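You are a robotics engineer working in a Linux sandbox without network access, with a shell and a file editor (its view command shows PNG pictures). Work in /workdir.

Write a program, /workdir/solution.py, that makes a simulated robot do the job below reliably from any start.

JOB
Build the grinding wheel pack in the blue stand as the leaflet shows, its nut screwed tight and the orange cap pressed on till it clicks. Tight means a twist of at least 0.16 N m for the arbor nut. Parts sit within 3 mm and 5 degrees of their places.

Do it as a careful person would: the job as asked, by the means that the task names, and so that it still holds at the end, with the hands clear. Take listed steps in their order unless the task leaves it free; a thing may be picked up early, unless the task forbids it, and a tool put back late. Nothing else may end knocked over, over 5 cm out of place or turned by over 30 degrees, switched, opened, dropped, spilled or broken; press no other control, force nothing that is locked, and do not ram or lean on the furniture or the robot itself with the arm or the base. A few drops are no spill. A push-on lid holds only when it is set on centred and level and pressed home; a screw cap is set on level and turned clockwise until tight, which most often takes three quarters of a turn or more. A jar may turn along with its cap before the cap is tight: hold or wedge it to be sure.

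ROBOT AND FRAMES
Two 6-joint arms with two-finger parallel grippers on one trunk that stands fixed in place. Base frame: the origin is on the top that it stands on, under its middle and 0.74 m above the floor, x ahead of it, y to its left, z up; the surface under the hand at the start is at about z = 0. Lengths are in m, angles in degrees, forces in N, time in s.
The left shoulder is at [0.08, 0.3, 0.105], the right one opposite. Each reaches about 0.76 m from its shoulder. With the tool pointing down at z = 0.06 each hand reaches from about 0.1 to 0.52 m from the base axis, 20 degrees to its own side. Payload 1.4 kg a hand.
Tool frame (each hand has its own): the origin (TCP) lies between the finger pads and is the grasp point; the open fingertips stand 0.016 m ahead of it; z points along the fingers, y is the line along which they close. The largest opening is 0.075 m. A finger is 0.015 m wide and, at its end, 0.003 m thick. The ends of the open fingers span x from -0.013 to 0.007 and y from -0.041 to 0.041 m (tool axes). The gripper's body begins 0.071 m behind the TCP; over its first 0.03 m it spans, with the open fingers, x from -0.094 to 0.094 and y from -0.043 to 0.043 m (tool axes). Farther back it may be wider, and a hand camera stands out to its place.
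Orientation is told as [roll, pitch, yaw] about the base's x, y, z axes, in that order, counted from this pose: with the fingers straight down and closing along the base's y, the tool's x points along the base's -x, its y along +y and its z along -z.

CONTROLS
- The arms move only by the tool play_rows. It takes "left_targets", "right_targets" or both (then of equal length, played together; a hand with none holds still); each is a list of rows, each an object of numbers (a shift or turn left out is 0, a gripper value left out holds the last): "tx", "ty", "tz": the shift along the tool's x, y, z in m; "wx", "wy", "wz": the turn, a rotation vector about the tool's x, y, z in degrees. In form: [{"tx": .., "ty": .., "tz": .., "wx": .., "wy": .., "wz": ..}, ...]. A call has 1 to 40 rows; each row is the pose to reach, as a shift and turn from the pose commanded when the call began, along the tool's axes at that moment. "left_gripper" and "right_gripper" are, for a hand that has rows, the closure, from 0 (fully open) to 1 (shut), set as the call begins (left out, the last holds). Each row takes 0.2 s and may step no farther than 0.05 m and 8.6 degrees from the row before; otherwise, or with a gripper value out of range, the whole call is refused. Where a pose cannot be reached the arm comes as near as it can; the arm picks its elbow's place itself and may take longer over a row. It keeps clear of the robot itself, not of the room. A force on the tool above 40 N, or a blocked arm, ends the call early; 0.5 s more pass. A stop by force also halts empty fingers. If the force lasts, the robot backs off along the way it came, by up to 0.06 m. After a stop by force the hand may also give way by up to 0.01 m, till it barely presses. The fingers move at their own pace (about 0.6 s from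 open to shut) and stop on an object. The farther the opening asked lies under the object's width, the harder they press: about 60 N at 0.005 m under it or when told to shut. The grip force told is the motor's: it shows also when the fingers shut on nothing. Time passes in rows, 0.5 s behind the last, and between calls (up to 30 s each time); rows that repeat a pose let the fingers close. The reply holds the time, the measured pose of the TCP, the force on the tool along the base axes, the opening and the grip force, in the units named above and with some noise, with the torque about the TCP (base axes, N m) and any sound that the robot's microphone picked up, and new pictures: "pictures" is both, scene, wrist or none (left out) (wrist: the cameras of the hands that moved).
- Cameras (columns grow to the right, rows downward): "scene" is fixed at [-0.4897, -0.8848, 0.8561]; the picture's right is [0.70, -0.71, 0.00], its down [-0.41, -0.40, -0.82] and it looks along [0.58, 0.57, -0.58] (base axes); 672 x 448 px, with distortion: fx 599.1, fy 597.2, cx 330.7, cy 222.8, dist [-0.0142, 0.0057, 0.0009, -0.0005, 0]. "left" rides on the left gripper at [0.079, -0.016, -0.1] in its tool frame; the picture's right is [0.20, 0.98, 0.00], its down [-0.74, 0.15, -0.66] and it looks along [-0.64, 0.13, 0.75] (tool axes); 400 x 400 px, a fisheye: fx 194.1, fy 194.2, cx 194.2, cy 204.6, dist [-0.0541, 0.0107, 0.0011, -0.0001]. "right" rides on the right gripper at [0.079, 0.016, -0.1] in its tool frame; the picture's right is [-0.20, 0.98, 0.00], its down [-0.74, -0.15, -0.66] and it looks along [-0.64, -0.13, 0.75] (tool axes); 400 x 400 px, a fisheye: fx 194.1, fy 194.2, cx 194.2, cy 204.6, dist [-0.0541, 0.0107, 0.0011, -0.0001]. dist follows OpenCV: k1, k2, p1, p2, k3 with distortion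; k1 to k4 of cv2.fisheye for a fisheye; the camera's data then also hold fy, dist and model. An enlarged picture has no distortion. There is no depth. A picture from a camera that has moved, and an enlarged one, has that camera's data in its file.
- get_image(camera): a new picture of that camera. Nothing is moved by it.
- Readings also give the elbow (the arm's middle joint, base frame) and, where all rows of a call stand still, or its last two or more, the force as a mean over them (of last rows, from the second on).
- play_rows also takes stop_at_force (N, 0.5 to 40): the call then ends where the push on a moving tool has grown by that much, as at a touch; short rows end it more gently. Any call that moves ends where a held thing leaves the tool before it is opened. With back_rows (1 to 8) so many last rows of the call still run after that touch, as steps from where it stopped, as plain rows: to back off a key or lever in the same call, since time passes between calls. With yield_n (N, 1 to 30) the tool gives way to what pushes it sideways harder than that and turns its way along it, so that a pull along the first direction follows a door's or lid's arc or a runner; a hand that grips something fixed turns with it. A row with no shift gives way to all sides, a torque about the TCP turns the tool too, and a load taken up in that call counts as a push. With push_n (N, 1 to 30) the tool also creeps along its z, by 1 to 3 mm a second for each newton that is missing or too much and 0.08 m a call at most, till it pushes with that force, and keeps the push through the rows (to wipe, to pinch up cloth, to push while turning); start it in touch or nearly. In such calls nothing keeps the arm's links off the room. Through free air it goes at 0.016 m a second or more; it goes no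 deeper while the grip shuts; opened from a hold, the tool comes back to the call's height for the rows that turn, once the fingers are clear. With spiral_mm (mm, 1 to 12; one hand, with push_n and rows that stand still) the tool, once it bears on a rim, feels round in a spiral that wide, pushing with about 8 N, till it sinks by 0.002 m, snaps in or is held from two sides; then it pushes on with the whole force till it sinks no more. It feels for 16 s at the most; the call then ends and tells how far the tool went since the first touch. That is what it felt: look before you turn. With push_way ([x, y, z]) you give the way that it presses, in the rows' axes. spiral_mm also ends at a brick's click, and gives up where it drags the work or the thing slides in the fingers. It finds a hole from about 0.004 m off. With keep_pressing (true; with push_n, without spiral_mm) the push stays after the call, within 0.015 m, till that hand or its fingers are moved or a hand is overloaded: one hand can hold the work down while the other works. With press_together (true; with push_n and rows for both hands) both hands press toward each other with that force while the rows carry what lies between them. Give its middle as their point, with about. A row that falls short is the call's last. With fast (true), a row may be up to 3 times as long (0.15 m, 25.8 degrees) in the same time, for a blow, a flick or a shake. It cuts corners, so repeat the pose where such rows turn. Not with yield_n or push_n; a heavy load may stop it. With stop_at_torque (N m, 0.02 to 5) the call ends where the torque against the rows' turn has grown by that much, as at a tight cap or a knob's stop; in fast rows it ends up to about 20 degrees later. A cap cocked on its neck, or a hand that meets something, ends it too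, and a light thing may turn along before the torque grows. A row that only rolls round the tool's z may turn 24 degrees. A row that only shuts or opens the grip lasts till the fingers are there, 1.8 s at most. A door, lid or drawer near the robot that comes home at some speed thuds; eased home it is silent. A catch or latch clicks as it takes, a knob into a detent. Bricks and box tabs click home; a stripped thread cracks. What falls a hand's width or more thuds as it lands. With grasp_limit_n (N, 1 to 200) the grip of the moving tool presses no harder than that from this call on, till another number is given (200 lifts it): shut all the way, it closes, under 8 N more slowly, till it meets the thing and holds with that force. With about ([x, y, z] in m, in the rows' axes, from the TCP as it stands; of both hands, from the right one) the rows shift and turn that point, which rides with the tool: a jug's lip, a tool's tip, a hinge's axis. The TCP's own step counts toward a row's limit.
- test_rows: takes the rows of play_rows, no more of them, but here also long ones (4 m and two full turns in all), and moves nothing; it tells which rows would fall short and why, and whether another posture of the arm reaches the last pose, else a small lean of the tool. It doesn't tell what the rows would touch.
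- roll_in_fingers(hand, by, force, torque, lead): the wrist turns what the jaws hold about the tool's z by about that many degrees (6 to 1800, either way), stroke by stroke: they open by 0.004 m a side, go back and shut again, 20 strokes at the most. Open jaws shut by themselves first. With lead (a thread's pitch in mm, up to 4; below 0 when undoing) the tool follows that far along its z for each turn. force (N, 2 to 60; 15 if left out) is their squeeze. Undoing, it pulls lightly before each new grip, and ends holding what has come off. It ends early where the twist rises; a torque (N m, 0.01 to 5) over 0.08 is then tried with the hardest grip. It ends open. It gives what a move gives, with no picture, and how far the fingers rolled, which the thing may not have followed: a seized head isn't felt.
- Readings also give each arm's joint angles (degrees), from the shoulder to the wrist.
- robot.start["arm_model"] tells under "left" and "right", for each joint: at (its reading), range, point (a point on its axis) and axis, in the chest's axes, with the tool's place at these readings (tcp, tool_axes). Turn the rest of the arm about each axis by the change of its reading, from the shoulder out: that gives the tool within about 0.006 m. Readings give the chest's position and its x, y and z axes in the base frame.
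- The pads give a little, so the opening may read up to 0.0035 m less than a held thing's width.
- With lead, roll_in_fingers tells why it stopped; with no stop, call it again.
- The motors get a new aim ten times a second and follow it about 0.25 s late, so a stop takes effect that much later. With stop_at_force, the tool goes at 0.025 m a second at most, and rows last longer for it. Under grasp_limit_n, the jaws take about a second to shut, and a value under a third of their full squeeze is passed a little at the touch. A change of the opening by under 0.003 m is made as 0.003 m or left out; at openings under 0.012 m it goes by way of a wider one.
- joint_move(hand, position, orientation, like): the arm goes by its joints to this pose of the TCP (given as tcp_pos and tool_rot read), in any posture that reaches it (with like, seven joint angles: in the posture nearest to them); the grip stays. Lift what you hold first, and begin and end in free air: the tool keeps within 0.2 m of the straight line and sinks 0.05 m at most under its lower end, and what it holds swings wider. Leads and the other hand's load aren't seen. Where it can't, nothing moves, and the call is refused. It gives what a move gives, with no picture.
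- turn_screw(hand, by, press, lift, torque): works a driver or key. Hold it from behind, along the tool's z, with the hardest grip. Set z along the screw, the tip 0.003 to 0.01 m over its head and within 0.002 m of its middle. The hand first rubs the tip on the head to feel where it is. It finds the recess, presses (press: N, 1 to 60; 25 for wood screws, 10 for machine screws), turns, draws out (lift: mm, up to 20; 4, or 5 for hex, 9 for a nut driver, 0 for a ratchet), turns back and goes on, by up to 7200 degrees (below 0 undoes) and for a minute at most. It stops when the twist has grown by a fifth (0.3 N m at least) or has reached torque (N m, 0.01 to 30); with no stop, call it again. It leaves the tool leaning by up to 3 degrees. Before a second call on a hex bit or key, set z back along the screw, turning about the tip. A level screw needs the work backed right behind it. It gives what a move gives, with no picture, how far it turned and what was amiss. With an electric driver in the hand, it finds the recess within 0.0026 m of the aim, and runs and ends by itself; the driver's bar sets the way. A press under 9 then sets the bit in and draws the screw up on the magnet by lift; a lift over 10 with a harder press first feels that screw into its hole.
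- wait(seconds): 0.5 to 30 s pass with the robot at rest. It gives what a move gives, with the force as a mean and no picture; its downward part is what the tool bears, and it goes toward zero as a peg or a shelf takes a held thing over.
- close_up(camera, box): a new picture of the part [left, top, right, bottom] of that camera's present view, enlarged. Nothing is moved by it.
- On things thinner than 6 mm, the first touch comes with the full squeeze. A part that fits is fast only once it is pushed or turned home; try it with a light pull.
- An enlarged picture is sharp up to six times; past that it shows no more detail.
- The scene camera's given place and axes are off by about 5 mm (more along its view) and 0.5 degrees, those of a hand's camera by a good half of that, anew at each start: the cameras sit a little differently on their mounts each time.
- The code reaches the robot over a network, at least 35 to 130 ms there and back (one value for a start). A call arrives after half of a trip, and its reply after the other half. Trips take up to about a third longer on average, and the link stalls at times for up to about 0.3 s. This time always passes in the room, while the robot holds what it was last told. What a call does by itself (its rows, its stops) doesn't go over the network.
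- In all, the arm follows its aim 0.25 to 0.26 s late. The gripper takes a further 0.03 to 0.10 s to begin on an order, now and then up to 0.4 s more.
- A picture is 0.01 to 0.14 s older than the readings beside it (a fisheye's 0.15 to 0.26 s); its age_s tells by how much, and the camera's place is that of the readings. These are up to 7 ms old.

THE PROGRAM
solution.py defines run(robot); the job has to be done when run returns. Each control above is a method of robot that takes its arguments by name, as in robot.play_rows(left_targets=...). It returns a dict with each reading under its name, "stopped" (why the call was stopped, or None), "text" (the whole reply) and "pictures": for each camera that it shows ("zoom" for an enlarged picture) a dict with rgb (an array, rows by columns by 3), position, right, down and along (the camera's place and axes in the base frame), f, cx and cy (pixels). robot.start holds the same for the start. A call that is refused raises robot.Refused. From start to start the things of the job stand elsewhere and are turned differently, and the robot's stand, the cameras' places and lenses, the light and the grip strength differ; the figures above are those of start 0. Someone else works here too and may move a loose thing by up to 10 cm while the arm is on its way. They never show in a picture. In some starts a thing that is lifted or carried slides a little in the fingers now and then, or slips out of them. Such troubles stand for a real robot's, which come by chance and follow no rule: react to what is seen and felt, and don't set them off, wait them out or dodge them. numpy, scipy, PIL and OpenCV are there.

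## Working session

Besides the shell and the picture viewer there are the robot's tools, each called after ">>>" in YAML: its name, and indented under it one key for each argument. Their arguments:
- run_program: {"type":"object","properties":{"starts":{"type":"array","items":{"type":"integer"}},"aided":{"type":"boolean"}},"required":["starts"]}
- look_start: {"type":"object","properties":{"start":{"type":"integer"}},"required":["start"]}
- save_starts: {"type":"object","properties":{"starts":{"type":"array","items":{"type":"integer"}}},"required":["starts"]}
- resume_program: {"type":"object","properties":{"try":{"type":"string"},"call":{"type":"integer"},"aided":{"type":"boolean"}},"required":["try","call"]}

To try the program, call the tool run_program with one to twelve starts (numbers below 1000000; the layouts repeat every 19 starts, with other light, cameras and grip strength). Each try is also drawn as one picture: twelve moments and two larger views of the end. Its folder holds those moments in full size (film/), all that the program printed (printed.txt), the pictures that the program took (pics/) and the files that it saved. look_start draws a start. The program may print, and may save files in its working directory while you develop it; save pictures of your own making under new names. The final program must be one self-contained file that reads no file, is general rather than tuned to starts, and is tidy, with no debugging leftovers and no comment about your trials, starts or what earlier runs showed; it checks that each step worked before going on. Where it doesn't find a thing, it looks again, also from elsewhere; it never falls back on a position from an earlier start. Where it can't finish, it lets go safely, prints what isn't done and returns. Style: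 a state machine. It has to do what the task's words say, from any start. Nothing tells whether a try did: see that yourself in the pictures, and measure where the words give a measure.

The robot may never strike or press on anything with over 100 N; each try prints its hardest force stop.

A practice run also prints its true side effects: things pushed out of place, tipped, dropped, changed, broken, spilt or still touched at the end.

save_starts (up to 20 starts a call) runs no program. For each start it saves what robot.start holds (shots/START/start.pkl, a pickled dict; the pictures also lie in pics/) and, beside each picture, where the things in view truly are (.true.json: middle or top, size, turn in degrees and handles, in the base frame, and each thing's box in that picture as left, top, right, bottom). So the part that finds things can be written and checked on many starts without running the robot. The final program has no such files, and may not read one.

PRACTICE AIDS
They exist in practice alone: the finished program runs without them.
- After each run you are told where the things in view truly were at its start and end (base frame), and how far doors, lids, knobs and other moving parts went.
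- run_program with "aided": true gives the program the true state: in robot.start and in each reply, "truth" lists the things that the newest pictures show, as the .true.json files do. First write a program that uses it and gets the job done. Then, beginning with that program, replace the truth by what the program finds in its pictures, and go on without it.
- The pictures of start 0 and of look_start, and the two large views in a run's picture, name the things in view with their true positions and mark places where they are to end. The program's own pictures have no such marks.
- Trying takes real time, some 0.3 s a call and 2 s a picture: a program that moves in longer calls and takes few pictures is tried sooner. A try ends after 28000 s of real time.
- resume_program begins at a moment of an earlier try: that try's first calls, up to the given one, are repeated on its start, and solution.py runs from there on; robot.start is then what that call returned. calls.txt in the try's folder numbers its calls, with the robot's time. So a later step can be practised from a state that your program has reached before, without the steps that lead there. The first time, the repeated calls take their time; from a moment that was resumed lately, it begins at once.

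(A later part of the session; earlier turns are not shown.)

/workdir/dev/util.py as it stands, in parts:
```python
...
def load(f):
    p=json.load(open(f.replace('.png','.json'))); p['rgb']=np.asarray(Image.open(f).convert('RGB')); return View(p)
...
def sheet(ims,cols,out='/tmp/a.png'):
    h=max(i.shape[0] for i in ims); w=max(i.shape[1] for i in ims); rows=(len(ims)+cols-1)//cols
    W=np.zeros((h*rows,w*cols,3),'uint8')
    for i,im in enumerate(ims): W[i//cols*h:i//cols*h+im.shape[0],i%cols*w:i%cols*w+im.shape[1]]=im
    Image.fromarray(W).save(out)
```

>>> run_program:
  starts: [10,14]
  aided: true

```text
start 10: the program ran to its end; ended at 100 s after 65 calls; force stops 0; side effects: none; picture: runs/007_start10/film.png
truly, at the start (base frame, m): arbor stand middle [0.319, -0.179, 0.023], turned -94.0 degrees; grinding arbor middle [0.362, -0.495, 0.087], turned -90.0 degrees; red spacer middle [0.457, -0.529, 0.005], turned -178.0 degrees; gold flat wheel middle [0.216, 0.002, 0.013], turned 110.0 degrees; blue spacer middle [0.225, -0.629, 0.008], turned 13.0 degrees; green bevel wheel middle [0.348, 0.127, 0.014], turned -93.0 degrees; red spacer middle [0.122, -0.508, 0.005], turned -77.0 degrees; purple cup wheel middle [0.21, 0.086, 0.015], turned 168.0 degrees; yellow spacer middle [0.359, -0.348, 0.019], turned -32.0 degrees; brass washer middle [0.394, 0.027, 0.01], turned -123.0 degrees; arbor nut middle [0.368, -0.043, 0.014], turned 175.0 degrees; thread cap middle [0.234, -0.424, 0.016], turned -92.0 degrees; duster middle [0.286, 0.342, 0.023], its own corners [[0.331, 0.38, 0.001], [0.387, 0.284, 0.002], [0.283, 0.356, 0.058], [0.262, 0.445, 0.001]], 23% lying open; spacer board middle [0.32, -0.41, 0.015], turned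 -90.0 degrees; leaflet middle [0.569, -0.166, 0.133], turned -93.0 degrees; wheel board middle [0.301, 0.044, 0.007], turned -93.0 degrees
truly, at the end (base frame, m): arbor stand middle [0.319, -0.179, 0.023], turned -94.0 degrees; grinding arbor middle [0.362, -0.495, 0.087], turned -90.0 degrees; red spacer middle [0.457, -0.529, 0.005], turned -178.0 degrees; gold flat wheel middle [0.216, 0.002, 0.013], turned 110.0 degrees; blue spacer middle [0.225, -0.629, 0.008], turned 13.0 degrees; green bevel wheel middle [0.348, 0.127, 0.014], turned -93.0 degrees; red spacer middle [0.122, -0.508, 0.005], turned -77.0 degrees; purple cup wheel middle [0.21, 0.086, 0.015], turned 168.0 degrees; yellow spacer middle [0.359, -0.348, 0.019], turned -32.0 degrees; brass washer middle [0.395, 0.027, 0.01], turned -123.0 degrees; arbor nut middle [0.368, -0.043, 0.014], turned 175.0 degrees; thread cap middle [0.234, -0.424, 0.016], turned -92.0 degrees; duster middle [0.286, 0.342, 0.023], its own corners [[0.331, 0.38, 0.001], [0.387, 0.284, 0.002], [0.283, 0.356, 0.058], [0.262, 0.445, 0.001]], 23% lying open; spacer board middle [0.32, -0.41, 0.015], turned -90.0 degrees; wheel board middle [0.301, 0.044, 0.007], turned -93.0 degrees; leaflet middle [0.569, -0.166, 0.133], turned -93.0 degrees
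5 0 2.8 [-0.44  0.81 -1.24  2.16 -1.62 -1.08]
5 0 1.7 [ 0.32 -0.53  1.46 -2.    1.31  1.39]
5 1 1.8 [-0.55  0.82 -1.03  1.35 -1.09 -0.71]
5 1 1.9 [ 0.27 -0.41  1.33 -1.41  0.78  0.95]
5 2 2.0 [-0.58  0.83 -1.16  1.29 -0.96 -0.78]
5 2 2.0 [ 0.61 -0.57  1.5  -1.33  0.9   0.99]
5 4 2.5 [-0.41  0.43 -0.67  1.03 -0.82 -0.41]
5 4 2.4 [ 0.48 -0.55  1.49 -1.03  0.78  0.97]
5 8 3.3 [-0.52  0.65 -0.76  0.89 -0.81 -0.7 ]
5 8 3.3 [ 0.37 -0.66  1.38 -1.21  0.83  1.03]

start 14: the program ran to its end; ended at 92 s after 65 calls; force stops 0; side effects: none; picture: runs/007_start14/film.png
truly, at the start (base frame, m): arbor stand middle [0.221, -0.13, 0.023], turned -97.0 degrees; grinding arbor middle [0.313, -0.445, 0.087], turned -90.0 degrees; red spacer middle [0.296, -0.585, 0.005], turned 154.0 degrees; gold flat wheel middle [0.185, 0.056, 0.013], turned -168.0 degrees; blue spacer middle [0.058, -0.464, 0.008], turned -158.0 degrees; green bevel wheel middle [0.306, 0.198, 0.014], turned -89.0 degrees; red spacer middle [0.346, -0.237, 0.013], turned -58.0 degrees; purple cup wheel middle [0.12, 0.162, 0.009], turned 142.0 degrees; yellow spacer middle [0.341, -0.089, 0.011], turned -76.0 degrees; brass washer middle [0.33, 0.071, 0.012], turned 165.0 degrees; arbor nut middle [0.221, 0.231, 0.014], turned 140.0 degrees; thread cap middle [0.198, -0.443, 0.016], turned -159.0 degrees; spacer board middle [0.27, -0.36, 0.015], turned -90.0 degrees; duster middle [0.236, 0.392, 0.023], its own corners [[0.281, 0.43, 0.001], [0.337, 0.334, 0.002], [0.233, 0.406, 0.058], [0.212, 0.495, 0.001]], 23% lying open; leaflet middle [0.507, -0.101, 0.133], turned -86.0 degrees; wheel board middle [0.264, 0.112, 0.007], turned -89.0 degrees
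truly, at the end (base frame, m): arbor stand middle [0.221, -0.13, 0.023], turned -97.0 degrees; grinding arbor middle [0.313, -0.445, 0.087], turned -90.0 degrees; red spacer middle [0.296, -0.585, 0.005], turned 154.0 degrees; gold flat wheel middle [0.185, 0.056, 0.013], turned -168.0 degrees; blue spacer middle [0.058, -0.464, 0.008], turned -158.0 degrees; green bevel wheel middle [0.306, 0.198, 0.014], turned -89.0 degrees; red spacer middle [0.346, -0.237, 0.013], turned -58.0 degrees; yellow spacer middle [0.341, -0.089, 0.011], turned -76.0 degrees; brass washer middle [0.266, 0.053, 0.012], turned 168.0 degrees; arbor nut middle [0.221, 0.231, 0.014], turned 140.0 degrees; thread cap middle [0.198, -0.443, 0.016], turned -159.0 degrees; duster middle [0.236, 0.392, 0.023], its own corners [[0.281, 0.43, 0.001], [0.337, 0.334, 0.002], [0.233, 0.406, 0.058], [0.212, 0.495, 0.001]], 23% lying open; spacer board middle [0.27, -0.36, 0.015], turned -90.0 degrees; wheel board middle [0.264, 0.112, 0.007], turned -89.0 degrees; leaflet middle [0.507, -0.101, 0.133], turned -86.0 degrees
5 0 2.5 [-0.22  0.47 -0.93  2.37 -1.75 -1.25]
5 0 1.6 [ 0.8  -0.91  1.72 -2.46  1.98  1.85]
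5 1 1.9 [-0.94  0.95 -1.03  1.45 -1.84 -1.16]
5 1 1.8 [ 0.45 -0.53  1.41 -1.77  1.29  1.09]
5 2 2.0 [-0.71  0.64 -1.14  1.76 -1.42 -1.1 ]
5 2 2.0 [ 0.1  -0.65  1.41 -1.45  0.93  0.73]
5 4 2.4 [-0.51  0.78 -1.    1.51 -1.31 -0.87]
5 4 2.4 [ 0.35 -0.49  1.34 -1.34  0.85  0.77]
5 8 3.2 [-0.34  0.6  -0.86  1.24 -1.26 -0.96]
5 8 3.1 [ 0.46 -0.79  1.52 -1.71  1.14  1.02]
```

```bash
cd /workdir/dev; ls -la; cat kin.py cam.py
```

```text
total 684
drwxr-xr-x 2 agent agent   4096 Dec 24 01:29 .
drwxr-xr-x 7 agent agent   4096 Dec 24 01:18 ..
-rw-r--r-- 1 agent agent 610802 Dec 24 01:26 cal.pkl
-rw-r--r-- 1 agent agent   3087 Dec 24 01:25 cam.py
-rw-r--r-- 1 agent agent   2537 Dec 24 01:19 exp1.py
-rw-r--r-- 1 agent agent   3034 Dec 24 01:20 exp2.py
-rw-r--r-- 1 agent agent   1844 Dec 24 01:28 exp3.py
-rw-r--r-- 1 agent agent   2877 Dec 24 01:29 exp4.py
-rw-r--r-- 1 agent agent    830 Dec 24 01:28 exphead.py
-rw-r--r-- 1 agent agent   3383 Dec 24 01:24 kin.py
-rw-r--r-- 1 agent agent   1105 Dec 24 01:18 kin0.py
-rw-r--r-- 1 agent agent   9362 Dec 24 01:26 shapes.py
-rw-r--r-- 1 agent agent    601 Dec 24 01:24 t1.py
-rw-r--r-- 1 agent agent   1444 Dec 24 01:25 t2.py
-rw-r--r-- 1 agent agent    706 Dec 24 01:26 t3.py
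-rw-r--r-- 1 agent agent   2099 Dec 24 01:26 t4.py
-rw-r--r-- 1 agent agent   1093 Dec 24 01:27 t5.py
-rw-r--r-- 1 agent agent    771 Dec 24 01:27 t6.py
-rw-r--r-- 1 agent agent    920 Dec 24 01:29 t7.py
-rw-r--r-- 1 agent agent   1213 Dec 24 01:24 util.py
import itertools
import numpy as np
import cv2
from scipy.spatial.transform import Rotation

UP = np.array([0.0, 0.0, 1.0])
TOOL_DOWN = np.diag([-1.0, 1.0, -1.0])


def unit(v):
    return v / np.linalg.norm(v, axis=-1, keepdims=True)


def rot(vector):
    return cv2.Rodrigues(np.asarray(vector, float))[0]


def rotvec(matrix):
    return cv2.Rodrigues(np.ascontiguousarray(matrix))[0].ravel()


def pose(rotation=np.eye(3), position=(0.0, 0.0, 0.0)):
    matrix = np.eye(4)
    matrix[:3, :3], matrix[:3, 3] = rotation, position
    return matrix


def inverse(matrix):
    return pose(matrix[:3, :3].T, -matrix[:3, :3].T @ matrix[:3, 3])


def apply(matrix, points):
    return np.asarray(points) @ matrix[:3, :3].T + matrix[:3, 3]


def tool_axes(heading, lean):
    """Fingers down, leaning by `lean` toward `heading`, closing level and across it (radians)."""
    return rot(UP * heading) @ rot([0.0, -lean, 0.0]) @ TOOL_DOWN


JOINT_POINTS = np.array([[0, 0, .0641], [.02, 0, .105], [.02, 0, .369], [.265, 0, .429], [.265, 0, .355], [.265, 0, .355]])
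JOINT_AXES = np.array([[0, 0, 1], [0, 1, 0], [0, 1, 0], [0, 1, 0], [-1, 0, 0], [0, 0, -1]], float)
JOINT_ZERO = np.radians([0, 0, 90, 90, 90, 0])
JOINT_LOW = np.radians([-148, -88, 2, -88, 2, -118]) - JOINT_ZERO
JOINT_HIGH = np.radians([148, 118, 175, 88, 178, 118]) - JOINT_ZERO
TOOL_AT_ZERO = pose(TOOL_DOWN, [.221, 0, .1887])
BASES = {'left': np.array([.06, .3, 0]), 'right': np.array([.06, -.3, 0])}
SIGNS = {'left': np.array([-1, 1, 1, 1, -1, -1]), 'right': np.ones(6)}


def to_q(side, reading):
    return (np.radians(np.delete(reading, 2)) - JOINT_ZERO) * SIGNS[side]


def from_q(side, q):
    return [float(v) for v in np.insert(np.degrees(q * SIGNS[side] + JOINT_ZERO), 2, 0.0)]


def chain(side, q):
    frame, frames = pose(position=BASES[side]), []
    for point, axis, angle in zip(JOINT_POINTS, JOINT_AXES, q):
        turn = rot(axis * angle)
        frame = frame @ pose(turn, point - turn @ point)
        frames.append(frame)
    return frames


def fk(side, q):
    return chain(side, q)[-1] @ TOOL_AT_ZERO


def ik(side, tool):
    wrist = apply(tool, [-.044, 0, -.1663]) - BASES[side]
    q1 = np.arctan2(wrist[1], wrist[0])
    axes = rot(UP * -q1) @ tool[:3, :3]
    z = axes[:, 2]
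    pitch = np.arctan2(-z[0], -z[2])
    q5 = -np.arcsin(np.clip(z[1], -1, 1))
    rest = rot([q5, 0, 0]) @ rot([0, -pitch, 0]) @ axes @ TOOL_DOWN
    q6 = -np.arctan2(rest[1, 0], rest[0, 0])
    ahead = np.hypot(wrist[0], wrist[1]) + .074 * np.sin(pitch) - .02
    above = wrist[2] + .074 * np.cos(pitch) - .105
    upper, fore, span = .264, np.hypot(.245, .06), np.hypot(ahead, above)
    if span >= upper + fore or span < .02:
        return None
    q2 = np.arctan2(ahead, above) - np.arccos((upper ** 2 + span ** 2 - fore ** 2) / (2 * upper * span))
    q3 = np.arccos((span ** 2 - upper ** 2 - fore ** 2) / (2 * upper * fore)) - np.arctan2(.245, .06)
    return np.array([q1, q2, q3, pitch - q2 - q3, q5, q6])


def margin(q):
    return -1.0 if q is None else float(np.min(np.minimum(q - JOINT_LOW, JOINT_HIGH - q)))


def read_pose(reply, side):
    return pose(Rotation.from_euler('xyz', reply[side + '_tool_rot'], degrees=True).as_matrix() @ TOOL_DOWN, reply[side + '_tcp_pos'])


def euler(tool):
    return [float(v) for v in Rotation.from_matrix(tool[:3, :3] @ TOOL_DOWN).as_euler('xyz', degrees=True)]


class View:
    """A picture with its lens; `frame` is the camera's pose in the base frame."""

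    def __init__(self, picture):
        self.rgb = np.ascontiguousarray(picture['rgb'], np.uint8)
        self.size = np.array(self.rgb.shape[1::-1])
        self.focal = np.array([picture['f'], picture.get('fy', picture['f'])])
        self.centre = np.array([picture['cx'], picture['cy']])
        self.model, self.dist = picture.get('model'), picture.get('dist')
        left, _, right = np.linalg.svd(np.array([picture['right'], picture['down'], picture['along']]).T)
        self.told = pose(left @ right, picture['position'])
        self.frame = self.told
        self.tone = cv2.GaussianBlur(self.rgb.astype(np.float32), (0, 0), 0.9)
        self.grain = 1.0 + 1.5 * float(np.median(np.linalg.norm(self.tone[2:] - self.tone[:-2], axis=2)))

    def _bend(self, angle):
        return angle * np.polyval([*self.dist[::-1], 1.0], angle ** 2)

    def _distort(self, flat):
        k1, k2, p1, p2, k3 = self.dist
        x, y = flat[..., 0], flat[..., 1]
        r2 = x * x + y * y
        gain = 1 + r2 * (k1 + r2 * (k2 + r2 * k3))
        return np.stack([x * gain + 2 * p1 * x * y + p2 * (r2 + 2 * x * x),
                         y * gain + 2 * p2 * x * y + p1 * (r2 + 2 * y * y)], -1)

    def pixels(self, points):
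        """Where points, given in the camera's axes, show."""
        points = np.asarray(points, float)
        if self.model == 'fisheye':
            radius = np.linalg.norm(points[..., :2], axis=-1, keepdims=True) + 1e-12
            flat = points[..., :2] / radius * self._bend(np.arctan2(radius, points[..., 2:]))
        else:
            flat = points[..., :2] / np.maximum(points[..., 2:], 1e-3)
            if self.model == 'radial':
                flat = self._distort(np.clip(flat, -2, 2))
        return flat * self.focal + self.centre

    def rays(self, pixels):
        """Unit lines of sight, in the camera's axes."""
        seen = (np.asarray(pixels, float) - self.centre) / self.focal
        if self.model == 'fisheye':
            radius = np.linalg.norm(seen, axis=-1, keepdims=True) + 1e-12
            angle = radius.copy()
            for _ in range(6):
                angle += radius - self._bend(angle)
            return np.concatenate([seen / radius * np.sin(angle), np.cos(angle)], -1)
        flat = seen.copy()
        for _ in range(4 if self.model == 'radial' else 0):
            flat += seen - self._distort(flat)
        return unit(np.concatenate([flat, np.ones_like(flat[..., :1])], -1))

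    def zoom_box(self, points):
        """The smallest box whose enlargement shows these points (camera axes)."""
        flat = points[:, :2] / np.maximum(points[:, 2:], 1e-3)
        low, high = flat.min(0), flat.max(0)
        corners = np.array([[x, y, 1.0] for x in (low[0], high[0]) for y in (low[1], high[1])])
        at = self.pixels(corners)
        box = np.array([at[:2, 0].max(), at[::2, 1].max(), at[2:, 0].min(), at[1::2, 1].min()])
        return [int(v) for v in np.clip(np.round(box), 0, np.tile(self.size, 2))]
```

```bash
cd /workdir/dev; cat shapes.py util.py exphead.py exp4.py; cat ../mont.py
```

```text
class Turned:
    """A body of revolution about z, from its section: (radius, height) in mm, anticlockwise."""

    def __init__(self, section, tint=None, lift=0.0):
        self.tint = tint
        self.corner = np.array(section, float) / 1000 + [0.0, lift]
        self.step = np.roll(self.corner, -1, 0) - self.corner
        self.length = np.linalg.norm(self.step, axis=1)
        self.normal = self.step[:, ::-1] * [1, -1] / self.length[:, None]

    def hit(self, eye, rays):
        """For each ray from the eye: how far along it the body begins, and with which face."""
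        nr, nz = self.normal.T
        rest = (self.normal * self.corner).sum(1) - nz * eye[2]
        rise = rays[:, 2:] * nz
        a = nr ** 2 * (rays[:, :2] ** 2).sum(1, keepdims=True) - rise ** 2 + 1e-18
        b = nr ** 2 * (rays[:, :2] @ eye[:2])[:, None] + rest * rise
        c = nr ** 2 * (eye[:2] @ eye[:2]) - rest ** 2
        root = np.sqrt(np.maximum(b * b - a * c, 0))
        far = np.stack([(-b - root) / a, (-b + root) / a])
        r = np.hypot(eye[0] + far * rays[:, :1], eye[1] + far * rays[:, 1:2]) - self.corner[:, 0]
        z = eye[2] + far * rays[:, 2:] - self.corner[:, 1]
        along = (r * self.step[:, 0] + z * self.step[:, 1]) / self.length ** 2
        real = (np.abs(r * nr + z * nz) < 1e-6) & (along >= 0) & (along <= 1) & (far > 0)
        far = np.where(real, far, np.inf).min(0)
        return far.min(1), far.argmin(1)

    def edges(self, eye, spacing):
        """Points on the rims and flanks that may show, their tangents, and which are outline."""
        points, tangents, outline = [], [], []
        bearing, distance = np.arctan2(eye[1], eye[0]), np.hypot(*eye[:2]) + 1e-9
        for k, (radius, height) in enumerate(self.corner):
            if radius > 0:
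                angle = np.linspace(0, 2 * np.pi, max(12, int(2 * np.pi * radius / spacing)), endpoint=False)
                out = np.stack([np.cos(angle), np.sin(angle), 0 * angle], 1)
                sight = np.stack([out @ eye - radius, 0 * angle + eye[2] - height], 1)
                before, after = sight @ self.normal[k - 1] > 0, sight @ self.normal[k] > 0
                convex = self.normal[k - 1] @ self.step[k] < 0
                shows = (before | after) if convex else (before & after)
                points.append((out * radius + UP * height)[shows])
                tangents.append(np.cross(UP, out[shows]) * np.where(after[shows], 1, -1)[:, None])
                outline.append((before != after)[shows])
            nr, nz = self.normal[k]
            cosine = (nr * radius + nz * (height - eye[2])) / (nr * distance) if abs(nr) > 0.1 else 2
            if abs(cosine) < 1 and radius + self.step[k, 0] > 0 and self.length[k] > spacing:
                count = int(self.length[k] / spacing)
                section = self.corner[k] + self.step[k] * (np.arange(count)[:, None] + 0.5) / count
                for sign in (1, -1):
                    angle = bearing + sign * np.arccos(cosine)
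                    plane = np.array([[np.cos(angle), np.sin(angle), 0], UP])
                    points.append(section @ plane)
                    tangents.append(np.tile(sign * np.sign(nr) * self.step[k] @ plane / self.length[k], (count, 1)))
                    outline.append(np.ones(count, bool))
        return np.concatenate(points), np.concatenate(tangents), np.concatenate(outline)


class Slab:
    """A box with rounded edges, from its low and high corner in mm."""

    def __init__(self, low, high, rounding=0.0, tint=None):
        self.tint = tint
        self.low, self.high, self.rounding = np.array(low) / 1000, np.array(high) / 1000, rounding / 1000

    def hit(self, eye, rays):
        inset = 0.6 * self.rounding
        ends = (np.stack([self.low + inset, self.high - inset]) - eye)[:, None] / (rays + 1e-12)
        near, far = ends.min(0).max(1), ends.max(0).min(1)
        return np.where((near < far) & (near > 0), near, np.inf), np.zeros(len(rays), int)

    def edges(self, eye, spacing):
        points, tangents, outline = [], [], []
        middle, half = (self.low + self.high) / 2, (self.high - self.low) / 2 - self.rounding
        for axis, first, second in itertools.product(range(3), (1, -1), (1, -1)):
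            along, one, other = np.roll(np.eye(3), -axis, 0) * [[1], [first], [second]]
            core = middle + (one + other) * half
            sight = eye - core
            faces = sight @ one > self.rounding, sight @ other > self.rounding
            if any(faces) and not (all(faces) and self.rounding):
                out = unit(one + other) if all(faces) else unit(np.cross(sight, along))
                out *= np.sign(out @ (one + other))
                count = max(1, int(2 * half[axis] / spacing))
                spots = ((np.arange(count) + 0.5) / count * 2 - 1) * half[axis]
                points.append(core + out * self.rounding + spots[:, None] * along)
                tangents.append(np.tile(along * np.sign(np.cross(sight, out) @ along + 1e-12), (count, 1)))
                outline.append(np.full(count, not all(faces)))
        return np.concatenate(points), np.concatenate(tangents), np.concatenate(outline)


def visible_edges(bodies, eye, spacing):
    parts = [body.edges(eye, spacing) for body in bodies]
    points, tangents, outline = (np.concatenate(column) for column in zip(*parts))
    owner = np.repeat(np.arange(len(bodies)), [len(part[0]) for part in parts])
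    distance = np.linalg.norm(points - eye, axis=1)
    rays = (points - eye) / distance[:, None]
    free = np.all([body.hit(eye, rays)[0] > distance - 0.0015 for body in bodies], 0)
    return points[free], tangents[free], outline[free], owner[free]


def sample(image, at):
    at = np.asarray(at, np.float32)
    return cv2.remap(image, at[..., 0], at[..., 1], cv2.INTER_LINEAR, borderMode=cv2.BORDER_REPLICATE)


def nudge(placed, change):
    """The pose shifted and turned about its own origin, along the axes that it is given in."""
    return pose(rot(change[3:]) @ placed[:3, :3], placed[:3, 3] + change[:3])


def difference(placed, base):
    return np.concatenate([placed[:3, 3] - base[:3, 3], rotvec(placed[:3, :3] @ base[:3, :3].T)])


def contour(view, bodies, placed, pixel_spacing=4.0):
    """The model's edge points that show in the view, with their pixels and outward normals."""
    spacing = pixel_spacing * np.linalg.norm(placed[:3, 3]) / view.focal[0]
    if view.model != 'fisheye':
        spacing *= max(0.4, unit(placed[:3, 3])[2]) ** 1.5
    points, tangents, outline, owner = visible_edges(bodies, inverse(placed)[:3, 3], spacing)
    at = view.pixels(apply(placed, points))
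    way = view.pixels(apply(placed, points + 1e-4 * tangents)) - at
    normal = unit(way[:, ::-1] * [-1, 1] + 1e-12)
    inside = np.all((at > 3) & (at < view.size - 4), 1)
    return points[inside], at[inside], normal[inside], outline[inside], owner[inside]


def fit_edges(view, bodies, placed, prior, spread, widths=(6, 3, 1.5, 1.0), crease=0.5):
    """Pull the model's edges onto the picture's. Gives the pose, its information and the share that matched."""
    firmness = np.linalg.inv(spread)
    for width in widths:
        points, at, normal, outline, owner = contour(view, bodies, placed)
        if len(points) < 12:
            return placed, firmness, 0.0
        offsets = np.arange(-int(2.5 * width + 3), int(2.5 * width + 3) + 1)
        line = at[:, None] + offsets[:, None] * normal[:, None]
        colours = sum(sample(view.tone, line + side * normal[:, None, ::-1] * [1, -1]) for side in (-1.5, 0, 1.5)) / 3
        fall = colours[:, :-2] - colours[:, 2:]
        tint = np.array([unit(np.array(body.tint, float)) if body.tint else np.zeros(3) for body in bodies])[owner]
        tinted = (outline & tint.any(1))[:, None]
        slope = np.where(tinted, np.maximum((fall * tint[:, None]).sum(2), 0), np.linalg.norm(fall, axis=2))
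        left, mid, right = slope[:, :-2], slope[:, 1:-1], slope[:, 2:]
        where = offsets[2:-2] + np.clip((right - left) / (2 * np.maximum(2 * mid - left - right, 1e-6)), -0.5, 0.5)
        strength = ((mid > left) & (mid >= right)) * mid ** 2 / (mid ** 2 + view.grain ** 2)
        contrast = mid / (colours[:, 2:-2].mean(2) + 20)
        strength *= contrast / (contrast.max(1, keepdims=True) + 1e-9)
        for _ in range(4):
            now = view.pixels(apply(placed, points))
            moved = ((now - at) * normal).sum(1)
            slopes = np.stack([((view.pixels(apply(nudge(placed, step), points)) - now) * normal).sum(1) / 1e-5
                               for step in 1e-5 * np.eye(6)], 1)
            gap = where - moved[:, None]
            pull = strength * np.exp(-gap ** 2 / (2 * width ** 2))
            total = pull.sum(1)
            miss = (pull * gap).sum(1) / (total + 1e-9)
            trust = total / (total + 0.15)
            weight = trust * np.where(outline, 1.0, crease) / (2 * width) ** 2
            information = slopes.T @ (slopes * weight[:, None])
            placed = nudge(placed, np.linalg.solve(information + firmness,
                                                   slopes.T @ (weight * miss) - firmness @ difference(placed, prior)))
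    fit_edges.last = (points, at + normal * moved[:, None], normal, outline, owner, miss, trust)
    return placed, information, float(np.mean(trust[outline] > 0.55))
import sys, pickle, json, glob, os
_d=os.path.dirname(os.path.abspath(__file__))
for f in ('kin.py','cam.py','shapes.py'): exec(compile(open(_d+'/'+f).read(),f,'exec'))
np.set_printoptions(precision=2, suppress=True, linewidth=200)
from PIL import Image
def load(f):
    p=json.load(open(f.replace('.png','.json'))); p['rgb']=np.asarray(Image.open(f).convert('RGB')); return View(p)
def draw(view,bodies,placed,k=2,gamma=.7,img=None,normals=False):
    if img is None: img=cv2.resize((255*(view.rgb/255)**gamma).astype('uint8'),None,fx=k,fy=k,interpolation=cv2.INTER_CUBIC)
    _,at,n,o,_=contour(view,bodies,placed)
    for a,nn,oo in zip(at,n,o):
        p=((a+.5)*k-.5)
        cv2.circle(img,tuple(int(v*16) for v in p),12,(255,0,255) if oo else (0,255,255),-1,cv2.LINE_AA,4)
        if normals and oo: cv2.line(img,tuple(int(v) for v in p),tuple(int(v) for v in p+8*nn),(255,255,0))
    return img
def sheet(ims,cols,out='/tmp/a.png'):
    h=max(i.shape[0] for i in ims); w=max(i.shape[1] for i in ims); rows=(len(ims)+cols-1)//cols
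    W=np.zeros((h*rows,w*cols,3),'uint8')
    for i,im in enumerate(ims): W[i//cols*h:i//cols*h+im.shape[0],i%cols*w:i%cols*w+im.shape[1]]=im
    Image.fromarray(W).save(out)
import pickle, time
np.set_printoptions(precision=2, suppress=True, linewidth=200)
def rows_for(cmd, poses):
    out=[]
    for P in poses:
        D=inverse(cmd)@P
        w=np.degrees(rotvec(D[:3,:3]))
        out.append(dict(zip(('tx','ty','tz','wx','wy','wz'),[float(v) for v in (*D[:3,3],*w)])))
    return out
def line(A,B,step=.02,ang=6):
    w=rotvec(A[:3,:3].T@B[:3,:3]); d=B[:3,3]-A[:3,3]
    n=max(1,int(np.ceil(max(np.linalg.norm(d)/step,np.degrees(np.linalg.norm(w))/ang))))
    return [pose(A[:3,:3]@rot(w*k/n),A[:3,3]+d*k/n) for k in range(1,n+1)]
def jline(side,qa,qb):
    for n in range(2,40):
        P=[fk(side,qa+(qb-qa)*k/n) for k in range(n+1)]
        if all(np.linalg.norm(a[:3,3]-b[:3,3])<.04 and np.linalg.norm(rotvec(a[:3,:3].T@b[:3,:3]))<np.radians(8) for a,b in zip(P,P[1:])): break
    return P[1:]
def run(robot):
    log=[]
    cmd={}
    truth=robot.start['truth']
    for side in ('left','right'):
        zz=robot.close_up(camera=side,box=[124,125,264,265])
        log.append(dict(name='fingers',side=side,reply={k:v for k,v in robot.start.items() if k!='pictures'},pic=zz['pictures']['zoom']))
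    def play(side,poses,**kw):
        r=robot.play_rows(**{side+'_targets':rows_for(cmd[side],poses)},**kw); cmd[side]=poses[-1]; return r
    park={}
    for side,s in (('left',1),('right',-1)):
        cmd[side]=read_pose(robot.start,side)
        play(side,line(cmd[side],pose(tool_axes(0,np.radians(20)),cmd[side][:3,3]+[0.0,0,.11])))
        cmd[side]=park[side]=pose(tool_axes(0,np.radians(35)),[.27,s*.3,.24])
        r=robot.joint_move(hand=side,position=list(cmd[side][:3,3]),orientation=euler(cmd[side]),like=from_q(side,ik(side,cmd[side])))
    side='left'
    q0=ik(side,pose(tool_axes(0,np.radians(35)),[.3,.3,.2])); dq=np.radians([15,-8,15,-15,15,15])
    play(side,jline(side,ik(side,cmd[side]),q0))
    for n in (5,):
      for hold in (0,1,2,4,8):
        for a,b in ((q0,q0+dq),(q0+dq,q0)):
            t=r['time_s']
            r=play(side,[fk(side,a+(b-a)*min(1,k/n)) for k in range(1,n+hold+1)])
            print(n,hold,'%.1f'%(r['time_s']-t),np.degrees(ik(side,read_pose(r,side))-b))
    play(side,jline(side,ik(side,cmd[side]),ik(side,park[side])))
    for t in truth:
        if 'size' not in t or t['size'][0]>.1: continue
        c=np.array(t['centre'])
        side='right' if 'spacer' in t['name'] or 'cap' in t['name'] or 'grinding' in t['name'] else 'left'
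        v0=View(robot.start['pictures'][side]); mount=inverse(read_pose(robot.start,side))@v0.told
        d=c-BASES[side]; h=np.arctan2(d[1],d[0]); out=np.array([np.cos(h),np.sin(h),0])
        arb=[np.array(x['centre']) for x in truth if 'grinding' in x['name']][0]
        if 'grinding' in t['name']: Ts=[pose(tool_axes(h,np.radians(30)),[*(c-.0*out)[:2],.22]),pose(tool_axes(h,np.radians(35)),[*(c-.03*out)[:2],.2])]
        elif np.hypot(*d[:2])<.22 or np.hypot(*d[:2])>.45 or c[0]>.42 or np.linalg.norm((c-arb)[:2])<.14: continue
        else: Ts=[pose(tool_axes(h,np.radians(30)),c+[0,0,.2]),pose(tool_axes(h,np.radians(30)),c+[0,0,.05]),pose(tool_axes(h,np.radians(38)),c+[0,0,.035])]
        for T in Ts:
            P=jline(side,ik(side,cmd[side]),ik(side,T))
            r=play(side,P+[P[-1]]*3)
            hs=np.array(t['size'])/2+.013
            pts=c+hs*np.array(list(itertools.product((-.85,.85),(-.85,.85),(-1,1))))
            zz=robot.close_up(camera=side,box=v0.zoom_box(apply(inverse(read_pose(r,side)@mount),pts)))
            log.append(dict(name=t['name'],t=t,side=side,reply=r,pic=zz['pictures']['zoom']))
        play(side,jline(side,ik(side,cmd[side]),ik(side,Ts[0]))+jline(side,ik(side,Ts[0]),ik(side,park[side])))
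    pickle.dump(log,open('log.pkl','wb'))
import sys
from PIL import Image
out=sys.argv[1]; cols=int(sys.argv[2]); sc=float(sys.argv[3]); fs=sys.argv[4:]
ims=[Image.open(f).convert('RGB') for f in fs]
ims=[im.resize((int(im.width*sc),int(im.height*sc)),Image.LANCZOS) for im in ims]
w=max(i.width for i in ims); h=max(i.height for i in ims)
rows=(len(ims)+cols-1)//cols
W=Image.new('RGB',(w*cols,h*rows))
for i,im in enumerate(ims): W.paste(im,((i%cols)*w,(i//cols)*h))
W.save(out)
```

```bash
cd /workdir/dev; cat t4.py; cat > t8.py <<'EOF'
exec(open('util.py').read())
for s in (10,14):
    L=pickle.load(open(f'../runs/007_start{s}/log.pkl','rb'))
    print([ (i,e['name']) for i,e in enumerate(L)])
    sheet([cv2.resize(e['pic']['rgb'],(260,260),interpolation=cv2.INTER_AREA) for e in L],7,f'/tmp/a{s}.png')
EOF
python t8.py; ls ../start0/pics
```

```text
from util import *
from scipy.optimize import least_squares
out=pickle.load(open('cal.pkl','rb'))
def tw(x): return pose(rot(x[3:]),x[:3])
M=np.array([0.0,1.47,.98,.47,.40,.9]); COM=np.array([[0,0,.08],[.02,0,.237],[.14,0,.42],[.265,0,.38],[.265,0,.34],[.26,0,.27]])
def grav(side,q):
    F=chain(side,q); c=np.array([apply(f,p) for f,p in zip(F,COM)])
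    return np.array([sum(np.cross(c[j]-apply(F[i],JOINT_POINTS[i]),[0,0,-9.81*M[j]]) for j in range(i,6))@(F[i][:3,:3]@JOINT_AXES[i]) for i in range(6)])
U=np.array([1e3]*3+[57.3]*3)
for st,(S,L) in out.items():
  for side in ('right','left'):
    E=[e for e in L if e['side']==side and e['s']>.7]
    ms=[inverse(read_pose(e['reply'],side))@e['told'] for e in E]
    dm=np.array([difference(m,ms[0]) for m in ms]); mount=nudge(ms[0],dm.mean(0))
    print('=====',st,side,len(E),'told mount sd',dm.std(0)*U)
    qs=[ik(side,e['told']@inverse(mount)) for e in E]
    gs=[grav(side,q) for q in qs]
    lag=[np.clip((q-ik(side,e['cmd']))/np.radians([.55,1.15,1.25,1,.8,.7]),-1,1) for q,e in zip(qs,E)]
    for name,use in (('mount',[1,0,0,0]),('+offs',[1,1,0,0]),('+flex',[1,1,1,0]),('+play',[1,1,1,1])):
        sig=np.concatenate([[.01]*3+[.1]*3,[.02*use[1]+1e-9]*6,np.array([1e-9,.005,.005,.02,.02,.02])*use[2]+1e-9,[.005*use[3]+1e-9]*6,[.0003,.0003,.005]])
        def res(z,raw=False):
            x=z*sig; r=[]
            S2=nudge(S,np.array([x[24],x[25],0,0,0,x[26]]))
            for e,q,g,l in zip(E,qs,gs,lag):
                C=fk(side,q+x[6:12]+x[12:18]*g+x[18:24]*l)@tw(x[:6])@mount
                if raw: r.append(difference(S2@inverse(e['Q'])@inverse(mount),C@inverse(mount)))
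                else: r.append(difference(e['Q'],inverse(C)@S2)/([.0005]*3+[.003]*3))
            return np.array(r) if raw else np.concatenate(r+[z])
        z=least_squares(res,np.zeros(27),loss='soft_l1').x; x=z*sig
        print(name,'tcp resid',res(z,True).std(0)*U,'stand resid',res(z)[:-27].reshape(-1,6).std(0)*([.5]*3+[.17]*3))
        print('     tool',x[:6]*U,'offs',np.degrees(x[6:12]),'flex',np.degrees(x[12:18]),'play',np.degrees(x[18:24]))
[(0, 'fingers'), (1, 'fingers'), (2, 'grinding arbor'), (3, 'grinding arbor'), (4, 'gold flat wheel'), (5, 'gold flat wheel'), (6, 'gold flat wheel'), (7, 'blue spacer'), (8, 'blue spacer'), (9, 'blue spacer'), (10, 'green bevel wheel'), (11, 'green bevel wheel'), (12, 'green bevel wheel'), (13, 'purple cup wheel'), (14, 'purple cup wheel'), (15, 'purple cup wheel'), (16, 'yellow spacer'), (17, 'yellow spacer'), (18, 'yellow spacer'), (19, 'brass washer'), (20, 'brass washer'), (21, 'brass washer')]
[(0, 'fingers'), (1, 'fingers'), (2, 'grinding arbor'), (3, 'grinding arbor'), (4, 'red spacer'), (5, 'red spacer'), (6, 'red spacer'), (7, 'gold flat wheel'), (8, 'gold flat wheel'), (9, 'gold flat wheel'), (10, 'green bevel wheel'), (11, 'green bevel wheel'), (12, 'green bevel wheel'), (13, 'red spacer'), (14, 'red spacer'), (15, 'red spacer'), (16, 'yellow spacer'), (17, 'yellow spacer'), (18, 'yellow spacer'), (19, 'brass washer'), (20, 'brass washer'), (21, 'brass washer')]
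000_left.json
000_left.png
000_right.json
000_right.png
000_scene.json
000_scene.png
```

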